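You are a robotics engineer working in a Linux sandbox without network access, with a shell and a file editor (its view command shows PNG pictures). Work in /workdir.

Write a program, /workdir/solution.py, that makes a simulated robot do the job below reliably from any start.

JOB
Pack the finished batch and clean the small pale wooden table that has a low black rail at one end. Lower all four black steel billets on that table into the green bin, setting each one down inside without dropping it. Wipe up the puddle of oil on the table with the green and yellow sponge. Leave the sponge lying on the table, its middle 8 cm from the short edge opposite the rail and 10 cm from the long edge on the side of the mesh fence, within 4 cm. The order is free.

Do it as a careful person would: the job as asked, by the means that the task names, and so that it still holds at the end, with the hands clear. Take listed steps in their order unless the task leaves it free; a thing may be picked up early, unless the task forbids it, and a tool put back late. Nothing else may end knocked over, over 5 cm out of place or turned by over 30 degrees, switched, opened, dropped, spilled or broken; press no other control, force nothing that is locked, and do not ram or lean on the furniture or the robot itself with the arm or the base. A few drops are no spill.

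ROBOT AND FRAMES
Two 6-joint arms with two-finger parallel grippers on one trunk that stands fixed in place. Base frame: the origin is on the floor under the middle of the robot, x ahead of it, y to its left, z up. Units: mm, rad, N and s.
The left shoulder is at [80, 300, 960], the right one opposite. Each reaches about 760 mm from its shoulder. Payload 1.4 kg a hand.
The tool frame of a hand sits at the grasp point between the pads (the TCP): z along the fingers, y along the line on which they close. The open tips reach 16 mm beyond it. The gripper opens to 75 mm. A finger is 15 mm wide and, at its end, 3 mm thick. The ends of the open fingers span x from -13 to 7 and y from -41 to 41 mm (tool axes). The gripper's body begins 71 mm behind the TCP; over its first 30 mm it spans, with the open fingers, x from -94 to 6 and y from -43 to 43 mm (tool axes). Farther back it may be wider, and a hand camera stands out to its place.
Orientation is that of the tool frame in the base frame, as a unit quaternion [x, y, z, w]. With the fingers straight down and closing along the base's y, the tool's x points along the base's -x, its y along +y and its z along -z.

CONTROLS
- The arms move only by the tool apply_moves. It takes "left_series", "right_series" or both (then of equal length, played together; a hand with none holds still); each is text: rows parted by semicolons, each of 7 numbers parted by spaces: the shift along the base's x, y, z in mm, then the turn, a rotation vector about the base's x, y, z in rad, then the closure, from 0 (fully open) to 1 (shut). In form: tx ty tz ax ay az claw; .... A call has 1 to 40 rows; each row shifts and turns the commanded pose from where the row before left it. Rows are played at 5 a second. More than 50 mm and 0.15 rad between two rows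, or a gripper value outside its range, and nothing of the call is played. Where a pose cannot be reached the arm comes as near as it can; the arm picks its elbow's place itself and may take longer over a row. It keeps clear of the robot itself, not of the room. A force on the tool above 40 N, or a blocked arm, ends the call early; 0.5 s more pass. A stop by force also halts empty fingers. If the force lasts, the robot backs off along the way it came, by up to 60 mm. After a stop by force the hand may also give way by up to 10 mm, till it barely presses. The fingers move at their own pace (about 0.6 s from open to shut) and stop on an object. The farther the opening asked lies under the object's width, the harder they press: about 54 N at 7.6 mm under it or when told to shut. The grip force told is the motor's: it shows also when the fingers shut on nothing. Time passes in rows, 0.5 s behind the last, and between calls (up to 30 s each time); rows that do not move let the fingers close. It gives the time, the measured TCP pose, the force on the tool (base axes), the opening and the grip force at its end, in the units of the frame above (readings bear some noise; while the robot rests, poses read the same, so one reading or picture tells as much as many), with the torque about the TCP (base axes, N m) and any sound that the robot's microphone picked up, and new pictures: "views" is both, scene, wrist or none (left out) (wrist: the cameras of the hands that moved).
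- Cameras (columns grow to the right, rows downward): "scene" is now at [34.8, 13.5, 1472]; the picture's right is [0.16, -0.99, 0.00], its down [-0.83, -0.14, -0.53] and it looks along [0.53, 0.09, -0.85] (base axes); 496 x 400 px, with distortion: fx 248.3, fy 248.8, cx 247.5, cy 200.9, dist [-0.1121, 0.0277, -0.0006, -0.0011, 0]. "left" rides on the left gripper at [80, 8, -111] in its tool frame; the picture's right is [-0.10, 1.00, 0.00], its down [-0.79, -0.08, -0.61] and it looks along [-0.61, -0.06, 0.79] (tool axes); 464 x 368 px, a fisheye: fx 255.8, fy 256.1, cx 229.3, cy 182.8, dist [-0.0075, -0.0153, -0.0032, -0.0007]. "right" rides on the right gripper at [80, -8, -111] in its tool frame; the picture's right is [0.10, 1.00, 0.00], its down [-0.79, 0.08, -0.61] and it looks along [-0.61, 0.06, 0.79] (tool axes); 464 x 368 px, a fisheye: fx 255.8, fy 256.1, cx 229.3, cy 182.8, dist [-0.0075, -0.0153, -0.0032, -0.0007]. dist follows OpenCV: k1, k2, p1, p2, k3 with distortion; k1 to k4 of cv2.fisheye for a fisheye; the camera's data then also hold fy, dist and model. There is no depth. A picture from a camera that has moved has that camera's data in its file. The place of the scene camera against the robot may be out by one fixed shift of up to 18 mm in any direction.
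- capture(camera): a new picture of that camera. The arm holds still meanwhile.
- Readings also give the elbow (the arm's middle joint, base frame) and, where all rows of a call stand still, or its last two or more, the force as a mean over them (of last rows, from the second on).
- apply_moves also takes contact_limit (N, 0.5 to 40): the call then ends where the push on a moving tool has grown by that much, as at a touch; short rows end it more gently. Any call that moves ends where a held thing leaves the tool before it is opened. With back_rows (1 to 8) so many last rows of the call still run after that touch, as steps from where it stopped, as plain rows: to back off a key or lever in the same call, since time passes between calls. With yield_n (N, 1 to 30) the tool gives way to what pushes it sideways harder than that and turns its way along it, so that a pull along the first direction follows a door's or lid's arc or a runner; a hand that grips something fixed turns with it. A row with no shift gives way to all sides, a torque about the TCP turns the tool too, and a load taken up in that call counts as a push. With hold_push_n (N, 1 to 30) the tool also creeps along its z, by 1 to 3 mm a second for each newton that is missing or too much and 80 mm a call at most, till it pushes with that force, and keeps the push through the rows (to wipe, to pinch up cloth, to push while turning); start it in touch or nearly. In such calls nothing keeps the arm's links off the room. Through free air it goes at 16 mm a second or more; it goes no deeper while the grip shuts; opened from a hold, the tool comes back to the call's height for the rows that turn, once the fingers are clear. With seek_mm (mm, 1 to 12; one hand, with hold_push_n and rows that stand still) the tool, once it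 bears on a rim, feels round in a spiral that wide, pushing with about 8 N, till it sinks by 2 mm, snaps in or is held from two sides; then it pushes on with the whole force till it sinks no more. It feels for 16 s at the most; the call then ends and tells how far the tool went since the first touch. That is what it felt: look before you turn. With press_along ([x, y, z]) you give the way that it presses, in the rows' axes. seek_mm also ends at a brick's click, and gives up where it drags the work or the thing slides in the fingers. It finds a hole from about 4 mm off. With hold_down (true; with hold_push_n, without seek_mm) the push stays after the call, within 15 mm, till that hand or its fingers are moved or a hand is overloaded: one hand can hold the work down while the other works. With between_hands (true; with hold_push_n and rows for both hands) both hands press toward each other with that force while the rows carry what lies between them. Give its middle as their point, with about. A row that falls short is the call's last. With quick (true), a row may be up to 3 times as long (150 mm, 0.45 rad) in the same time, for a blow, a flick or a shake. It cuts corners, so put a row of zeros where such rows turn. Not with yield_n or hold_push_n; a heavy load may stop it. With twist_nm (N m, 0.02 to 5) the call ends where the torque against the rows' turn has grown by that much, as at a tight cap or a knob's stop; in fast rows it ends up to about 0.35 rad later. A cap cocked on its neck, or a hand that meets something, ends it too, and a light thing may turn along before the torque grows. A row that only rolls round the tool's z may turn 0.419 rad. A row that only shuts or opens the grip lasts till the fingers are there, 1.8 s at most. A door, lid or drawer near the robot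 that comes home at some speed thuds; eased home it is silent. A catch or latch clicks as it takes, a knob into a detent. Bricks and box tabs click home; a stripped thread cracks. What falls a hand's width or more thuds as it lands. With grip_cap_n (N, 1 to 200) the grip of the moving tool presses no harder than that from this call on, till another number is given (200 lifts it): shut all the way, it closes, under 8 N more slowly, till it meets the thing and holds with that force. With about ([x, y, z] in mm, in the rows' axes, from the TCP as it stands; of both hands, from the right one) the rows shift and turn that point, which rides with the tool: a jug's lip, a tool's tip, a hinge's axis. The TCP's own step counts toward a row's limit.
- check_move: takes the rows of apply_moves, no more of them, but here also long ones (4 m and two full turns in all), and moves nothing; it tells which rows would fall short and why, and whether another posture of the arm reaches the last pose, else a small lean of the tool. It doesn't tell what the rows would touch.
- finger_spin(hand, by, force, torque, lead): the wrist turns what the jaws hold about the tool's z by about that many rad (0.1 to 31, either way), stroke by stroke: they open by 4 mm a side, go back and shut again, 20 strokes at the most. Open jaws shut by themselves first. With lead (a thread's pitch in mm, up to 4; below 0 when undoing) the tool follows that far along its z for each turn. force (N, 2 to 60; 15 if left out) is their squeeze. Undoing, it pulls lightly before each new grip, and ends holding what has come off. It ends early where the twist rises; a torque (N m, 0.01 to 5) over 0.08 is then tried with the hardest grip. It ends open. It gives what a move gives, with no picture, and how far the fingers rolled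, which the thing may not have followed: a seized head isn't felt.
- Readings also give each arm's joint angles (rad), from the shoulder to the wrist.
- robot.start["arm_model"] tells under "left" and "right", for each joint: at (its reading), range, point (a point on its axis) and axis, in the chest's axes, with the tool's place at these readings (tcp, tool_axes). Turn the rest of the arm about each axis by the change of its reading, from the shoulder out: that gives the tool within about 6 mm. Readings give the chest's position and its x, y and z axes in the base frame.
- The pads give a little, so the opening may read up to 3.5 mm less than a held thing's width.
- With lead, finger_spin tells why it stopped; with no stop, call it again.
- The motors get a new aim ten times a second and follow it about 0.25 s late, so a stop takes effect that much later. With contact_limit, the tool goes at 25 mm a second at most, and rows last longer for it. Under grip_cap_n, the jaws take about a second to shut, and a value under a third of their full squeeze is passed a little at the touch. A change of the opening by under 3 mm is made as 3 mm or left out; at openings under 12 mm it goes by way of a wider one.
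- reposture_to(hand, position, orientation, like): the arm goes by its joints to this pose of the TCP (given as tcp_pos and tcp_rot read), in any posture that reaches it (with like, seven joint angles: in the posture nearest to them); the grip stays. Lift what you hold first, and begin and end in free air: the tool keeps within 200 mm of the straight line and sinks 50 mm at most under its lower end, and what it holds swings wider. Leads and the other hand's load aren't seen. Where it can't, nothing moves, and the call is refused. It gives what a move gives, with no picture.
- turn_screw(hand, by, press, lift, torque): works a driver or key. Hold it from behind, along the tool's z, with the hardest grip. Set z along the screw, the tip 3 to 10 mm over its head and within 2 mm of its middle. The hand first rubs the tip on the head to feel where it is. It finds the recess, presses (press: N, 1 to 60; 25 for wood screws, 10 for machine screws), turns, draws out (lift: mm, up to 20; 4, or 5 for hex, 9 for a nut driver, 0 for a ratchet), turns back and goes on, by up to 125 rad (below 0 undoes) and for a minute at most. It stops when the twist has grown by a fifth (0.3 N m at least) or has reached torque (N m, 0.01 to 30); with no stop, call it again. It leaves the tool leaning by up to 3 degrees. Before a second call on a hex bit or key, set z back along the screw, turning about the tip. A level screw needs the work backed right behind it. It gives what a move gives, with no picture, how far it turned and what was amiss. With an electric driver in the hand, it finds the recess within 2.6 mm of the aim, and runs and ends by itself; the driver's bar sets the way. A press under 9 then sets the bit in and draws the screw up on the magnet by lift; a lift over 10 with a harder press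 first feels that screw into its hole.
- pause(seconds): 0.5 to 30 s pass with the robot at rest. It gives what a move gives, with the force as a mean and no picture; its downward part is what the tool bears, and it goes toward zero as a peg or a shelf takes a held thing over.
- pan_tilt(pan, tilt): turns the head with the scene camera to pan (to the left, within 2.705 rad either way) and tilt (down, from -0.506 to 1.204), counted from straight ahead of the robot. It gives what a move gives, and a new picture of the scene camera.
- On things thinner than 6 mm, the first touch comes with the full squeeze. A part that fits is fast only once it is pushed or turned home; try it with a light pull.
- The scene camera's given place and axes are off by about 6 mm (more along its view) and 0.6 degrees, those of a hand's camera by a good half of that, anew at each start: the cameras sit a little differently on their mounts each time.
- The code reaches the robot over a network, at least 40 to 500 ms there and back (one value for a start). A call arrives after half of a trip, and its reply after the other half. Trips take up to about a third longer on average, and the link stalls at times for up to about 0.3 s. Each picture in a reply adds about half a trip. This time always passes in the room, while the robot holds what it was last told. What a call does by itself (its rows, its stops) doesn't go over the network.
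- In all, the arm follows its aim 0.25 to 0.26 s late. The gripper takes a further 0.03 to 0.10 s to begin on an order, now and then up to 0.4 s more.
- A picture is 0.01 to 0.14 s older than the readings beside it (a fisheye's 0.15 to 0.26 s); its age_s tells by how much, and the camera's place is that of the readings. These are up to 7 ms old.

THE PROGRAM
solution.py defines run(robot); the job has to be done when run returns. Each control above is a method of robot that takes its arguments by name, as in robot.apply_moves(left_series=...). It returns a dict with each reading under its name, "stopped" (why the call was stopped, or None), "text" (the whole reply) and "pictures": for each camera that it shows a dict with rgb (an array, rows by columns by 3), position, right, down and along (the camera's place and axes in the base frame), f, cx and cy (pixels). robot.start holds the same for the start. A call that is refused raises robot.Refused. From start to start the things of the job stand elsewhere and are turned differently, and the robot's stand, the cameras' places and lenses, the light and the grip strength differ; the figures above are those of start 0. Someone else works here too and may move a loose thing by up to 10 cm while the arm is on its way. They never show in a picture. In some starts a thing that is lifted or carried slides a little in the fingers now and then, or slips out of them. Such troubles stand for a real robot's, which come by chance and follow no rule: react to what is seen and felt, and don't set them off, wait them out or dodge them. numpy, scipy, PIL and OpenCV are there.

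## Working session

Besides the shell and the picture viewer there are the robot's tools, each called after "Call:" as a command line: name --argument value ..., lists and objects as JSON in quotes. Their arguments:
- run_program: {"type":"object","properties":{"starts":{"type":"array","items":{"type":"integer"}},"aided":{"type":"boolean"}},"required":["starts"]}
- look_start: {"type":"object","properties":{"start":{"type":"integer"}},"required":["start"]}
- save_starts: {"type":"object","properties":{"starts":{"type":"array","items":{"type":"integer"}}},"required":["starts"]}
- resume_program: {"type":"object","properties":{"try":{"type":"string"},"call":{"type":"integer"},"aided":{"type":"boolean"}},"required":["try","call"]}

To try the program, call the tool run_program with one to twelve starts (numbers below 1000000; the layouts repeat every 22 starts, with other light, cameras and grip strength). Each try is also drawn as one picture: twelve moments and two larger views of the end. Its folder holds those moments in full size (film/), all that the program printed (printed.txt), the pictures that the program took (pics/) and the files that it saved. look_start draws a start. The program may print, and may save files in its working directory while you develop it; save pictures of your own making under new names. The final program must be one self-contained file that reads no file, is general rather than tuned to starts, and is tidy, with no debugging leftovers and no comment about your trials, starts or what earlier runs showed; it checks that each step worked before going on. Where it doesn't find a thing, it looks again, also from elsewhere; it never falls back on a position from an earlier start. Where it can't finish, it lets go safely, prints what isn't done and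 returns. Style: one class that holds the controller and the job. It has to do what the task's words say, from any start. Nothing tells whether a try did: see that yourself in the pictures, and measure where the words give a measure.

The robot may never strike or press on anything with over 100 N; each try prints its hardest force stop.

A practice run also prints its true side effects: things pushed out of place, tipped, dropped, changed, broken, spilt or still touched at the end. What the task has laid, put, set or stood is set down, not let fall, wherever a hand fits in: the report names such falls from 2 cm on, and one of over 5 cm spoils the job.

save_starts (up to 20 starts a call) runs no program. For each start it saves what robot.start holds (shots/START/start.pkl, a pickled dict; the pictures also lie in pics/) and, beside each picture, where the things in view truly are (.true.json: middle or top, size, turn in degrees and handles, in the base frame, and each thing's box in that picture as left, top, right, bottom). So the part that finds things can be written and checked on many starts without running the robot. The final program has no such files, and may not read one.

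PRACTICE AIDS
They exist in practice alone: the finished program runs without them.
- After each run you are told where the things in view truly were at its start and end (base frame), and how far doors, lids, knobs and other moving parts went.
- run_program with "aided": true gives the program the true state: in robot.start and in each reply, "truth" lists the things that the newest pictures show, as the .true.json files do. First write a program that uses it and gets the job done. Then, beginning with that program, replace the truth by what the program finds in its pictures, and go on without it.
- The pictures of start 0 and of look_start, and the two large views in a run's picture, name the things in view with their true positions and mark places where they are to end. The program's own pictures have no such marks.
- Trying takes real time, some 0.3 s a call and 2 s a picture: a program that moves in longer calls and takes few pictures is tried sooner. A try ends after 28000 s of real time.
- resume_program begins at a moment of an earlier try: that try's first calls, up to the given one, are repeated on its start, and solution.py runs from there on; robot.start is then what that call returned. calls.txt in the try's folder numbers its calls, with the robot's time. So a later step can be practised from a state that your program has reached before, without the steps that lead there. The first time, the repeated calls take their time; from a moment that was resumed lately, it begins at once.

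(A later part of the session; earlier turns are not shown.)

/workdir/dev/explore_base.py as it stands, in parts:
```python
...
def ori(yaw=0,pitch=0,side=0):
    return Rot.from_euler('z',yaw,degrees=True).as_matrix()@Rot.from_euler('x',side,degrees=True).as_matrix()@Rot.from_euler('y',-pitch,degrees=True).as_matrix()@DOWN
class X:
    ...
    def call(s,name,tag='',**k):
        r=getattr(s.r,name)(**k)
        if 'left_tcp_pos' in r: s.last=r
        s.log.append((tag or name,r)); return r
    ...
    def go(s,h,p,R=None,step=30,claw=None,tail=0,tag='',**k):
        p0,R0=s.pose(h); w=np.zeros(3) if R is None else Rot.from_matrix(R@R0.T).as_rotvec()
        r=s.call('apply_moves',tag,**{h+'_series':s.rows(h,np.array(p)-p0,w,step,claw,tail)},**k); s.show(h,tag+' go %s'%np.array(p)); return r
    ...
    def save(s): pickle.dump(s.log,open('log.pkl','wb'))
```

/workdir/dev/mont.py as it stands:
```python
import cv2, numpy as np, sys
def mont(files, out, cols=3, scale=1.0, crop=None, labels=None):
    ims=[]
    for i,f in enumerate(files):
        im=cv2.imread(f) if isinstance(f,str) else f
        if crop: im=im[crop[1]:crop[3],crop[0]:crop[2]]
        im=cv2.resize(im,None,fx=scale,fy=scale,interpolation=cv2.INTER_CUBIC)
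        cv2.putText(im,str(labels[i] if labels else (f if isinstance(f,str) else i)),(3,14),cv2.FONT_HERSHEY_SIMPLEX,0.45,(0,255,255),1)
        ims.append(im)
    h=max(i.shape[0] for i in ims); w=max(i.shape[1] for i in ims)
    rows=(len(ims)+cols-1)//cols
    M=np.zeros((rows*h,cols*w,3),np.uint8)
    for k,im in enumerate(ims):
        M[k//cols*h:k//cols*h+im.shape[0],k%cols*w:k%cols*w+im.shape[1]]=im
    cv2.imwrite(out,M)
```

View /workdir/dev/m0.png

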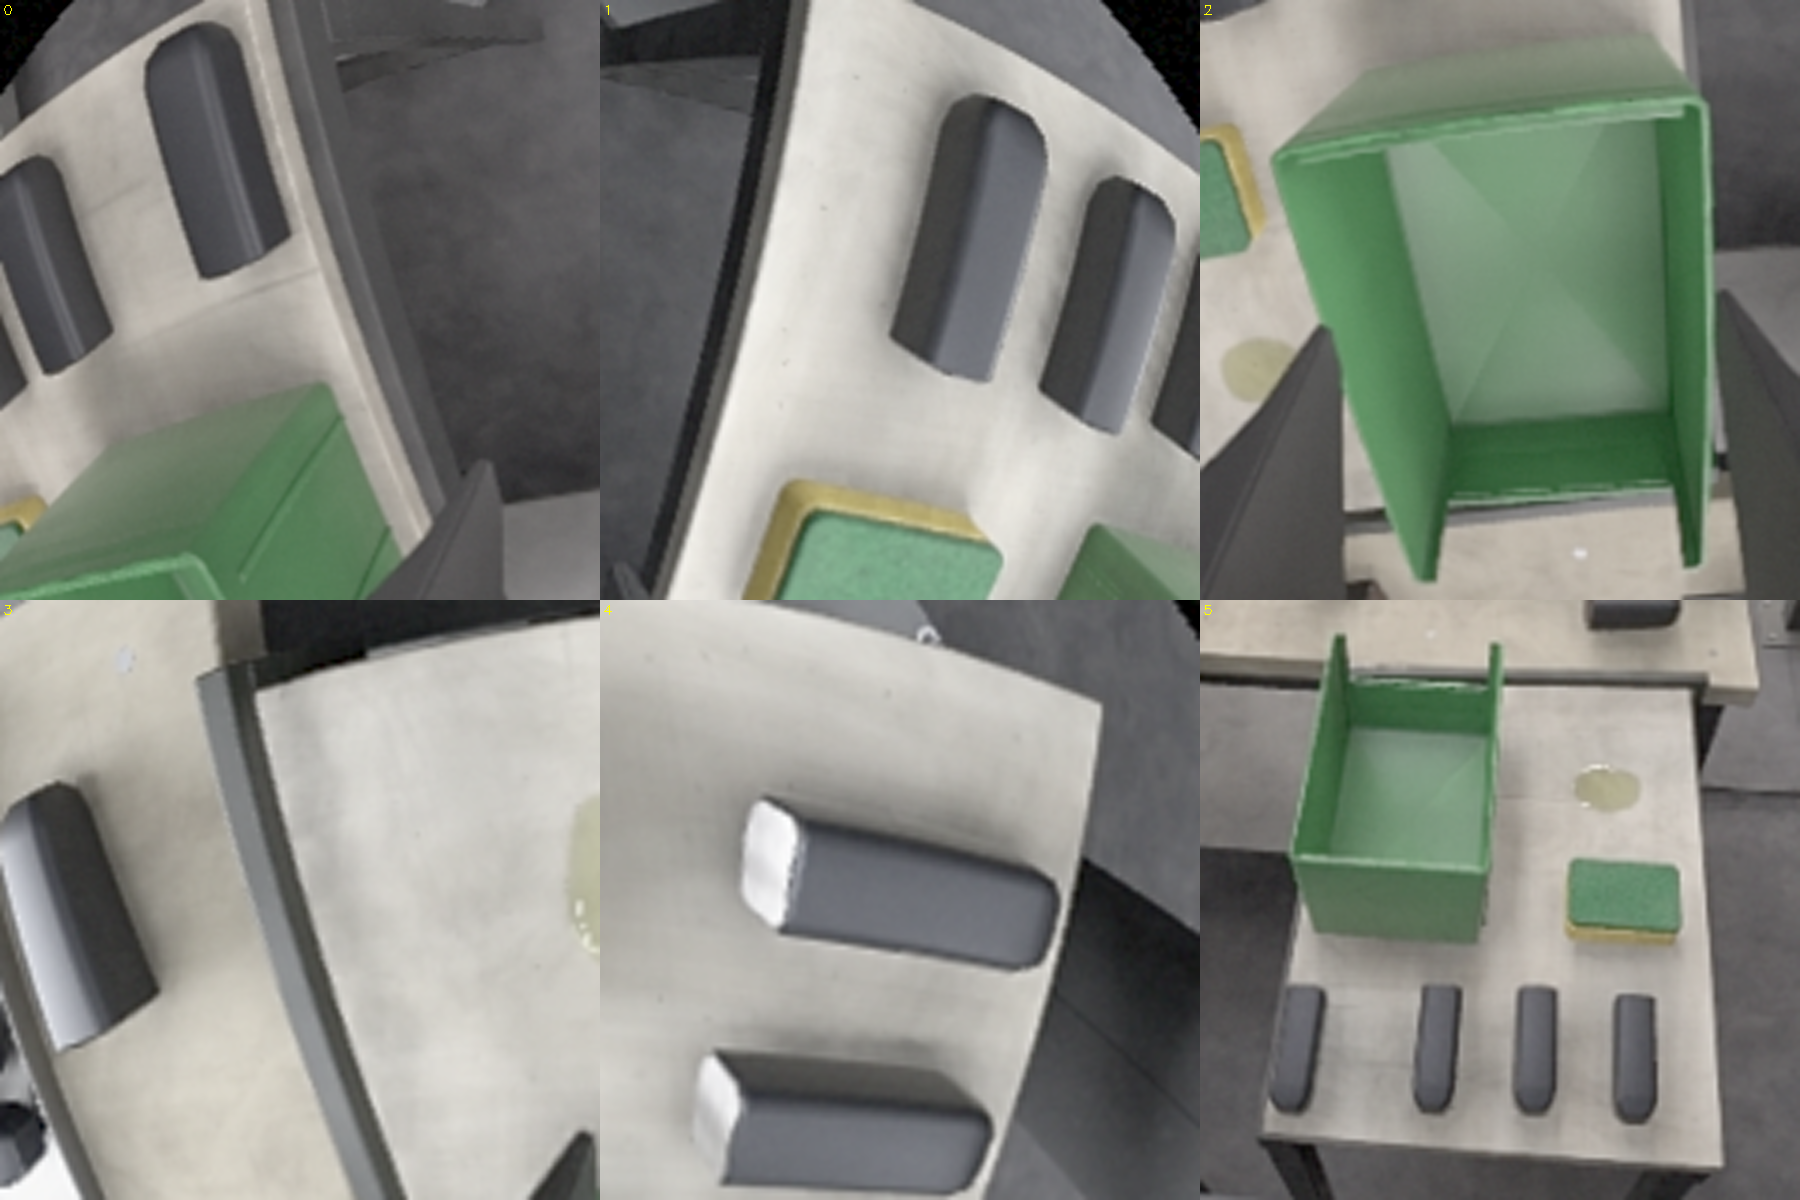

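```bash
cd /workdir; mkdir -p src; cat > src/a_geometry.py <<'E'
from itertools import combinations, product
from types import SimpleNamespace as Record

import cv2
import numpy as np
from scipy.spatial import ConvexHull
from scipy.spatial.transform import Rotation

# Sizes in mm.  The table's frame: origin at the corner of its top that is near and right
# when one faces the rail, x toward the rail, z up.  A thing's frame: middle of its foot.
TABLE = np.array([470.0, 350.0])
BIN = np.array([235.0, 150.0, 125.0])
BIN_WALL, BIN_FLOOR, BIN_FRONT, BIN_LIP = 5.0, 7.0, 65.0, 12.0
BILLET = np.array([99.0, 33.0, 33.0])
SPONGE = np.array([90.0, 60.0, 32.0])
NOTHING, PALE, DARK, GREEN, YELLOW = range(5)


# ---------------------------------------------------------------- frames and solids

def frame(place=(0, 0, 0), turn=(0, 0, 0)):
    """A 4 x 4 pose from a place and a rotation vector or matrix."""
    pose = np.eye(4)
    turn = np.array(turn, float)
    pose[:3, :3] = turn if turn.ndim == 2 else Rotation.from_rotvec(turn).as_matrix()
    pose[:3, 3] = place
    return pose


def flat(x, y, yaw, z=0.0):
    return frame((x, y, z), (0, 0, yaw))


def yaw_of(pose):
    return np.arctan2(pose[1, 0], pose[0, 0])


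def carry(pose, points):
    return np.asarray(points, float) @ pose[:3, :3].T + pose[:3, 3]


def inverse(pose):
    return frame(-pose[:3, :3].T @ pose[:3, 3], pose[:3, :3].T)


def gap(start, goal):
    """Shift and rotation vector, in the outer frame, that take one pose to another."""
    turn = Rotation.from_matrix(goal[:3, :3] @ start[:3, :3].T).as_rotvec()
    return np.r_[goal[:3, 3] - start[:3, 3], turn]


def nudged(pose, step):
    """The opposite of gap."""
    return frame(pose[:3, 3] + step[:3], Rotation.from_rotvec(step[3:]).as_matrix() @ pose[:3, :3])


def unit(vectors):
    return vectors / (np.linalg.norm(vectors, axis=-1, keepdims=True) + 1e-12)


def solid(corners, colour, spacing=4.0):
    """A convex solid: its faces, and points along its edges with the two faces that meet there."""
    corners = np.array(corners, float)
    faces = np.unique(ConvexHull(corners).equations.round(5), axis=0)
    on_face = abs(corners @ faces[:, :3].T + faces[:, 3]) < 0.05
    rows = []
    for a, b in combinations(range(len(faces)), 2):
        ends = corners[on_face[:, a] & on_face[:, b]]
        if len(ends) == 2:
            count = max(1, round(np.linalg.norm(ends[1] - ends[0]) / spacing))
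            step = (ends[1] - ends[0]) / count
            rows += [(ends[0] + (k + 0.5) * step, step, faces[a, :3], faces[b, :3])
                     for k in range(count)]
    return Record(corners=corners, faces=faces, edges=np.array(rows), colour=colour)


def box(xs, ys, zs, colour):
    return solid(list(product(xs, ys, zs)), colour)


def rounded(half_a, half_b, radius):
    """The outline of a rectangle with rounded corners."""
    return [(sa * (half_a - radius + radius * np.cos(t)), sb * (half_b - radius + radius * np.sin(t)))
            for sa, sb, t in product((-1, 1), (-1, 1), np.radians([11, 45, 79]))]


def make_shapes():
    x, y, z = BIN / (2, 2, 1)
    half, side = BILLET[:2] / 2
    sponge = rounded(SPONGE[0] / 2, SPONGE[1] / 2, 8)
    return {
        "table": [box((0, TABLE[0]), (0, TABLE[1]), (-0.5, 0), PALE),
                  box((TABLE[0], TABLE[0] + 12), (0, TABLE[1]), (-0.5, 20), DARK)],
        "bin": [box((-x, x), (-y, y), (0, BIN_FLOOR), GREEN),
                box((-x, x), (-y, BIN_WALL - y), (0, z), GREEN),
                box((-x, x), (y - BIN_WALL, y), (0, z), GREEN),
                box((-x, BIN_WALL - x), (-y, y), (0, z), GREEN),
                box((-x, BIN_LIP - x), (-y, y), (z - 15, z), GREEN),
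                box((x - BIN_WALL, x), (-y, y), (0, BIN_FRONT), GREEN)],
        "billet": [solid([(end, k * a, side + k * b) for a, b in rounded(side, side, 6)
                          for end, k in ((-half, 0.7), (10 - half, 1), (half, 1))], DARK)],
        "sponge": [solid([(a, b, h) for a, b in sponge for h in (0, 24)], YELLOW),
                   solid([(a, b, h) for a, b in sponge for h in (24, SPONGE[2])], GREEN)],
    }


SHAPES = make_shapes()


def thing(kind, pose, doubt=(8.0, 8.0, 0.1)):
    """A thing of the job with its pose and the covariance of its x, y and yaw."""
    return Record(kind=kind, solids=SHAPES[kind], pose=pose, doubt=np.diag(np.square(doubt)), seen=0.0)


def cast(things, origin, rays):
    """Where rays first meet the things: distance, number of the thing (or -1) and colour."""
    depth = np.full(len(rays), np.inf)
    owner = np.full(len(rays), -1)
    colour = np.full(len(rays), NOTHING)
    for number, item in enumerate(things):
        start, way = carry(inverse(item.pose), origin), rays @ item.pose[:3, :3]
        for part in item.solids:
            slope = way @ part.faces[:, :3].T + 1e-12
            reach = -(part.faces[:, :3] @ start + part.faces[:, 3]) / slope
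            enter = np.where(slope < 0, reach, -np.inf).max(1)
            hit = (enter < np.where(slope > 0, reach, np.inf).min(1)) & (enter > 0) & (enter < depth)
            depth[hit], owner[hit], colour[hit] = enter[hit], number, part.colour
    return depth, owner, colour

E
cat > src/b_vision.py <<'E'

# ---------------------------------------------------------------- pictures

def camera_pose(picture):
    axes = np.array([picture["right"], picture["down"], picture["along"]], float).T
    return frame(picture["position"], Rotation.from_matrix(axes).as_matrix())


def to_pixels(lens, local):
    """Pixels of points given in the camera's frame."""
    x, y, z = np.moveaxis(local, -1, 0)
    k = lens["dist"]
    if lens["model"] == "fisheye":
        r = np.hypot(x, y) + 1e-9
        t = np.minimum(np.arctan2(r, z), 1.5)
        scale = t * np.polyval([k[3], k[2], k[1], k[0], 1], t * t) / r
        a, b = x * scale, y * scale
    else:
        x, y = x / np.maximum(z, 1e-6), y / np.maximum(z, 1e-6)
        r2 = x * x + y * y
        scale = np.polyval([k[4], k[1], k[0], 1], np.minimum(r2, 3.0))
        a = x * scale + 2 * k[2] * x * y + k[3] * (r2 + 2 * x * x)
        b = y * scale + 2 * k[3] * x * y + k[2] * (r2 + 2 * y * y)
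    return np.stack([lens["f"] * a + lens["cx"], lens["fy"] * b + lens["cy"]], -1)


def project(view, points):
    return to_pixels(view.lens, carry(inverse(view.pose), points))


def sample(image, pixels):
    """The image at these pixels (any leading shape); zero outside it."""
    shape = pixels.shape[:-1]
    spots = np.clip(pixels.reshape(-1, 2), -1e4, 1e4).astype(np.float32)
    spots = np.pad(spots, ((0, -len(spots) % 512 + 512), (0, 0))).reshape(-1, 512, 2)
    values = cv2.remap(image, spots, None, cv2.INTER_LINEAR)
    return values.reshape(-1, *image.shape[2:])[:int(np.prod(shape))].reshape(shape + image.shape[2:])


def make_view(picture, pose):
    """A picture with the camera's pose and a mask of the pixels that can be used."""
    rgb = picture["rgb"].astype(np.float32)
    rows, columns = np.indices(rgb.shape[:2])
    clear = np.ones(rgb.shape[:2], np.float32)
    if picture["model"] == "fisheye":
        clear[np.hypot(columns - picture["cx"], rows - picture["cy"]) > 0.98 * picture["f"]] = 0
    return Record(lens=picture, rgb=rgb, pose=pose, clear=clear)


def ramp(values, low, high):
    return np.clip((values - low) / (high - low), 0, 1)


def sort_colours(view, pixels):
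    """Balances the view on the bright ones among these pixels and rates each pixel's colour."""
    probes = sample(view.rgb, pixels)[sample(view.clear, pixels) > 0.99]
    if len(probes) < 20:
        probes = view.rgb.reshape(-1, 3)
    paleness = probes.min(1)
    low, high = np.percentile(paleness, [60, 95])
    white = np.median(probes[(paleness >= low) & (paleness <= high)], axis=0) + 1
    red, green, blue = np.moveaxis(view.rgb / white, -1, 0)
    light = (red + green + blue) / 3
    view.light = light
    view.tones = {PALE: light, GREEN: 3 * (green - red), YELLOW: 2 * (red - blue)}
    smooth = {key: cv2.GaussianBlur(tone, (0, 0), 0.7) for key, tone in view.tones.items()}
    greenness = ramp(smooth[GREEN] / (smooth[PALE] + 0.1), 0.12, 0.42)
    yellowness = ramp(smooth[YELLOW] / (smooth[PALE] + 0.1), 0.35, 0.75) * (1 - greenness)
    grey = (1 - greenness) * (1 - yellowness)
    pale = ramp(smooth[PALE], 0.42, 0.62)
    view.maps = {PALE: grey * pale, DARK: grey * (1 - pale), GREEN: greenness, YELLOW: yellowness}


def outlines(view, things):
    """Points of the things' outlines that should show as a change of colour in this view."""
    origin = view.pose[:3, 3]
    parts = [(number, part.colour, part.edges @ item.pose[:3, :3].T, item.pose[:3, 3])
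             for number, item in enumerate(things) for part in item.solids]
    owner = np.concatenate([np.full(len(edges), number) for number, _, edges, _ in parts])
    inner = np.concatenate([np.full(len(edges), colour) for _, colour, edges, _ in parts])
    point = np.concatenate([edges[:, 0] + place for _, _, edges, place in parts])
    step, first, second = np.concatenate([edges[:, 1:] for _, _, edges, _ in parts]).transpose(1, 0, 2)
    sight = point - origin
    pixel = project(view, point)
    keep = ((sight * first).sum(1) * (sight * second).sum(1) < 0) & (sample(view.clear, pixel) > 0.99)
    owner, inner, point, step, sight, pixel = (a[keep] for a in (owner, inner, point, step, sight, pixel))
    outward = unit(np.cross(step, sight))
    outward *= np.sign((outward * (first + second)[keep]).sum(1))[:, None]
    distance = np.linalg.norm(sight, axis=1)
    depth_in, owner_in, colour_in = cast(things, origin, unit(unit(sight) - 0.003 * outward))
    depth_out, _, outer = cast(things, origin, unit(unit(sight) + 0.008 * outward))
    keep = (owner_in == owner) & (colour_in == inner) & (outer != inner) & (depth_out > distance - 8)
    keep &= ~((inner == DARK) & (outer == NOTHING))
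    along = project(view, point + step) - pixel
    normal = unit(along)[:, ::-1] * (1, -1)
    normal *= np.sign((normal * (project(view, point + outward) - pixel)).sum(1))[:, None]
    weight = np.minimum(np.linalg.norm(along, axis=1) / 4, 1)
    return Record(owner=owner[keep], inner=inner[keep], outer=outer[keep], point=point[keep],
                  pixel=pixel[keep], normal=normal[keep], weight=weight[keep])


def match(view, edge, window):
    """How far along its normal each outline point finds its change of colour (nan: nowhere)."""
    fine = window <= 4
    pitch, width = (0.5, 3) if fine else (1.0, 3)
    offsets = np.arange(-window / pitch - width, window / pitch + width + 1) * pitch
    line = edge.pixel[:, None] + offsets[:, None] * edge.normal[:, None]
    aside = edge.normal[:, None, ::-1] * (1.2, -1.2)
    profile = np.zeros(line.shape[:2], np.float32)
    for colour in (PALE, YELLOW, GREEN):
        sign = (edge.inner == colour) * 1.0 - (edge.outer == colour)
        rows = sign != 0
        image = (view.tones if fine else view.maps)[colour]
        profile[rows] = sign[rows, None] * np.mean(
            [sample(image, line[rows] + k * aside[rows]) for k in (-1, 0, 1)], axis=0)
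    kernel = np.r_[np.ones(width), 0, -np.ones(width)][None] / width
    change = cv2.filter2D(profile, -1, kernel)
    change *= cv2.erode(sample(view.clear, line), np.ones_like(kernel, np.uint8)) > 0.99
    change, offsets = change[:, width:-width], offsets[width:-width]
    best = (change * np.exp(-(offsets / (3 * window if fine else window)) ** 2)).argmax(1)
    inside = (best > 0) & (best < len(offsets) - 1)
    best = np.clip(best, 1, len(offsets) - 2)
    before, peak, after = (change[np.arange(len(best)), best + k] for k in (-1, 0, 1))
    between = np.clip(0.5 * (after - before) / np.maximum(2 * peak - before - after, 1e-6), -1, 1)
    return np.where(inside & (peak > (0.1 if fine else 0.3)), offsets[best] + between * pitch, np.nan)


def align(view, things, camera_doubt, windows):
    """Fits the camera's pose and the loose things' poses to the outlines in the view.

    A thing moves in its own x, y and yaw, a held one in its x, z and pitch and with the camera.
    Sets each thing's share of outline seen and returns the covariance of all unknowns."""
    size = 6 + 3 * len(things)
    stiffness = np.zeros((size, size))
    stiffness[:6, :6] = np.linalg.inv(camera_doubt)
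    for number, item in enumerate(things):
        span = slice(6 + 3 * number, 9 + 3 * number)
        stiffness[span, span] = np.linalg.inv(item.doubt + np.diag([1e-6, 1e-6, 1e-10]))
    moved = np.zeros(size)
    normal_matrix = stiffness
    for window in windows:
        edge = outlines(view, things)
        miss = match(view, edge, window) if len(edge.point) else np.zeros(0)
        found = ~np.isnan(miss)
        for number, item in enumerate(things):
            weight = edge.weight * (edge.owner == number)
            item.shown = weight.sum()
            item.seen = weight[found & (abs(miss) < 1.5)].sum() / (item.shown + 1e-6)
        if not found.any():
            continue
        point, pixel, normal, owner, miss = (a[found] for a in (edge.point, edge.pixel, edge.normal, edge.owner, miss))
        slope = np.stack([((project(view, point + 0.1 * axis) - pixel) * normal).sum(1) / 0.1
                          for axis in np.eye(3)], 1)
        jacobian = np.zeros((len(point), size))
        jacobian[:, :6] = -np.c_[slope, np.cross(point - view.pose[:3, 3], slope)]
        for number, item in enumerate(things):
            rows = owner == number
            local = slope[rows] @ item.pose[:3, :3]
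            twist = np.c_[local, np.cross(carry(inverse(item.pose), point[rows]), local)]
            jacobian[rows, 6 + 3 * number:9 + 3 * number] = twist[:, [0, 1, 5]]
        scale = max(0.6, window / 5)
        step = np.zeros(size)
        for softness in (3, 2, 1, 1, 1):
            weight = edge.weight[found] / (1 + ((miss - jacobian @ step) / (softness * scale)) ** 2) / (2 * scale) ** 2
            normal_matrix = stiffness + jacobian.T @ (weight[:, None] * jacobian)
            step = np.linalg.solve(normal_matrix, jacobian.T @ (weight * miss) - stiffness @ moved)
        moved += step
        view.pose = nudged(view.pose, step[:6])
        for item, own in zip(things, step[6:].reshape(-1, 3)):
            item.pose = item.pose @ flat(*own)
    return np.linalg.inv(normal_matrix)

E
cat > dev/lib.py <<'E'
import sys, pickle, json, glob
sys.path.insert(0,'/workdir/dev')
from mont import mont
for f in sorted(glob.glob('/workdir/src/[a-z]_*.py')): exec(compile(open(f).read(),f,'exec'))
np.set_printoptions(precision=1,suppress=True,linewidth=170)
def draw(view,things,S=2,window=3,gamma=.6):
    im=(255*(view.lens['rgb'][...,::-1]/255.)**gamma).astype('uint8').copy()
    im[view.clear<.5]//=2
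    im=cv2.resize(im,None,fx=S,fy=S,interpolation=cv2.INTER_CUBIC)
    e=outlines(view,things); m=match(view,e,window)
    for p,d in zip(e.pixel,m):
        c=(255,0,255) if np.isnan(d) else (0,0,255) if abs(d)<1.5 else (0,255,255)
        cv2.circle(im,tuple(np.int32(((p+.5)*S-.5)*8)),7,c,-1,cv2.LINE_AA,3)
    return im
def truth_things(T,origin,doubt=(.3,.3,.002)):
    out=[thing('table',np.eye(4),(0,0,0))]
    for o in T:
        k={'ground steel billet':'billet','pass bin':'bin','sponge':'sponge'}.get(o['name'])
        if k:
            c=np.array(o['centre'])-origin
            out.append(thing(k,flat(c[0],c[1],np.radians(90 if k=='sponge' else o['yaw']-90),0),doubt))
    return out
def table_probe(view):
    g=np.array([(x,y,0) for x in np.arange(10,TABLE[0],15) for y in np.arange(10,TABLE[1],15)])
    return project(view,g)
E
cat > dev/t5.py <<'E'
exec(open('/workdir/dev/lib.py').read())
O=np.array([247,-185,720.])
T=json.load(open('shots/0/pics/000_scene.true.json'))['things']
L=pickle.load(open('runs/003_start0/log.pkl','rb'))+pickle.load(open('runs/004_start0/log.pkl','rb'))
pics=[(c,p) for t,r in L for c,p in r['pictures'].items()]
print([(i,c) for i,(c,p) in enumerate(pics)])
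ims=[]
import time
for i in (3,2,7,10,13,19):
    c,p=pics[i]
    v=make_view(p,frame(-O)@camera_pose(p))
    if c!='scene':
        m=np.zeros_like(v.clear); cv2.fillPoly(m,[np.array([(165,140),(178,150),(178,262),(285,262),(285,150),(295,138),(400,255),(390,368),(80,368),(68,255)])],1); v.clear[m>0]=0
    sort_colours(v,table_probe(v)); th=truth_things(T,O); p0=v.pose; t0=time.time()
    C=align(v,th,np.diag([15,15,15,.06,.06,.06])**2,(40,25,14,8,4,3,3))
    g=gap(p0,v.pose); print(i,c,g[:3],np.degrees(g[3:]),np.sqrt(np.diag(C))[:3],[round(t.seen,2) for t in th],time.time()-t0)
    ims.append(draw(v,th,S=1.4))
mont(ims,'dev/m0.png',cols=3)
E
python3 dev/t5.py
```

```text
[(0, 'scene'), (1, 'right'), (2, 'left'), (3, 'scene'), (4, 'scene'), (5, 'scene'), (6, 'scene'), (7, 'left'), (8, 'left'), (9, 'left'), (10, 'left'), (11, 'right'), (12, 'scene'), (13, 'right'), (14, 'right'), (15, 'scene'), (16, 'right'), (17, 'left'), (18, 'scene'), (19, 'right'), (20, 'right'), (21, 'right'), (22, 'right'), (23, 'right'), (24, 'scene'), (25, 'scene'), (26, 'scene'), (27, 'scene'), (28, 'scene'), (29, 'scene'), (30, 'scene'), (31, 'scene')]
3 scene [ 2.3  0.4 -4.3] [-0.9 -0.8 -0. ] [5.5 6.2 4.5] [np.float64(0.9), np.float64(0.97), np.float64(0.84), np.float64(1.0), np.float64(1.0), np.float64(0.95), np.float64(0.99)] 0.17456793785095215
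2 left [ -8.2  -7.7 -11.1] [ 1.5 -1.5 -2.1] [2.2 1.4 2.1] [np.float64(0.93), np.float64(0.0), np.float64(0.71), np.float64(0.74), np.float64(0.69), np.float64(0.45), np.float64(0.39)] 0.09272313117980957
7 left [-4.7 -1.1  0.4] [ 3.1 -1.5 -1.8] [1.3 0.9 0.8] [np.float64(0.94), np.float64(0.88), np.float64(0.82), np.float64(0.77), np.float64(0.66), np.float64(0.36), np.float64(0.71)] 0.1342935562133789
10 left [-12.5  -3.1  -1.9] [ 3.2 -2.8  0. ] [1.  0.7 0.6] [np.float64(0.95), np.float64(1.0), np.float64(0.32), np.float64(0.34), np.float64(0.0), np.float64(0.0), np.float64(0.66)] 0.11203908920288086
13 right [ 3.4 -5.8  4.6] [-3.1  1.4 -0.5] [1.1 1.3 0.6] [np.float64(0.75), np.float64(0.4), np.float64(0.0), np.float64(0.67), np.float64(0.83), np.float64(0.83), np.float64(0.46)] 0.11220765113830566
19 right [ 9.1 -5.7  4.5] [-3.7  3.3 -0.5] [0.5 0.5 0.5] [np.float64(0.93), np.float64(0.53), np.float64(0.81), np.float64(0.69), np.float64(0.8), np.float64(0.24), np.float64(0.65)] 0.08843994140625
```

View /workdir/dev/m0.png

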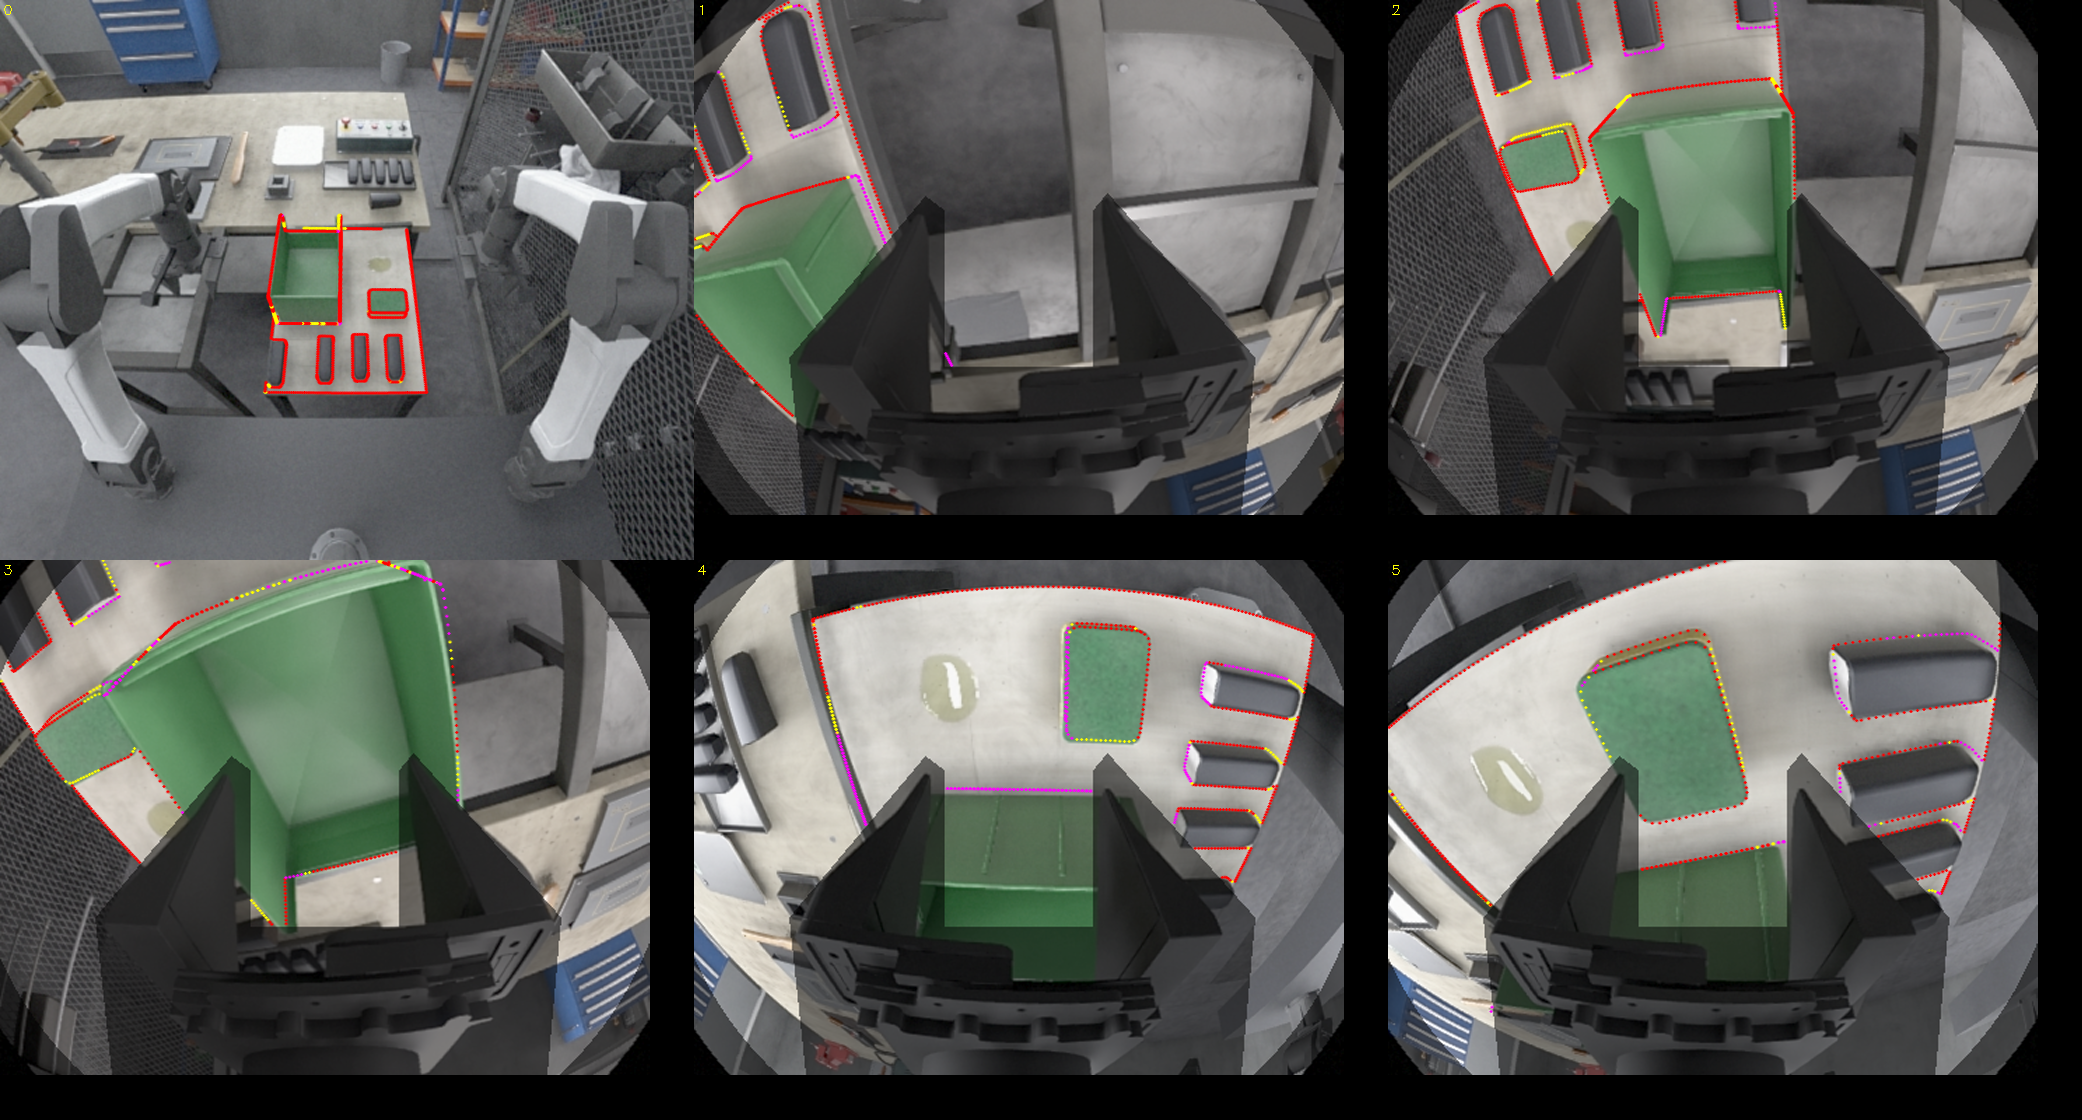

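```bash
cd /workdir; cat dev/explore_base.py > solution.py; cat >> solution.py <<'E'
def run(robot):
    x=X(robot)
    try:
        x.call('pan_tilt',pan=0,tilt=1.0)
        x.go('left',[370,250,930],ori())
        for p,o in (([330,140,900],ori()),([320,140,810],ori(0,10)),([320,30,810],ori(0,20)),([340,-60,900],ori(0,5)),([330,-110,820],ori(0,22)),
                    ([400,20,950],ori(0,5)),([475,100,900],ori(0,8)),([475,55,900],ori(0,8,-10)),([560,80,930],ori(0,25)),([585,60,900],ori(0,30,-10)),([520,80,960],ori(-40,15)),([540,120,900],ori(-75,10)),([480,80,950],ori(0,10))):
            x.go('left',p,o,tail=2,views='wrist',tag='view')
        x.go('left',[370,280,930],ori())
        x.go('right',[380,-220,930],ori())
        for p,o in (([330,-117,900],ori()),([320,-117,810],ori(0,10)),([320,-40,810],ori(0,20)),([400,-20,950],ori(0,5)),([480,50,920],ori(10,25)),([540,60,920],ori(30,30)),
                    ([480,-60,900],ori(75,15)),([460,-110,820],ori(90,20)),([560,-100,820],ori(20,22)),([470,-110,830],ori(-30,10)),([460,-110,850],ori(-70,0))):
            x.go('right',p,o,tail=2,views='wrist',tag='view')
        x.go('right',[380,-280,930],ori())
    finally: x.save()
E
```

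```text
(no output)
```

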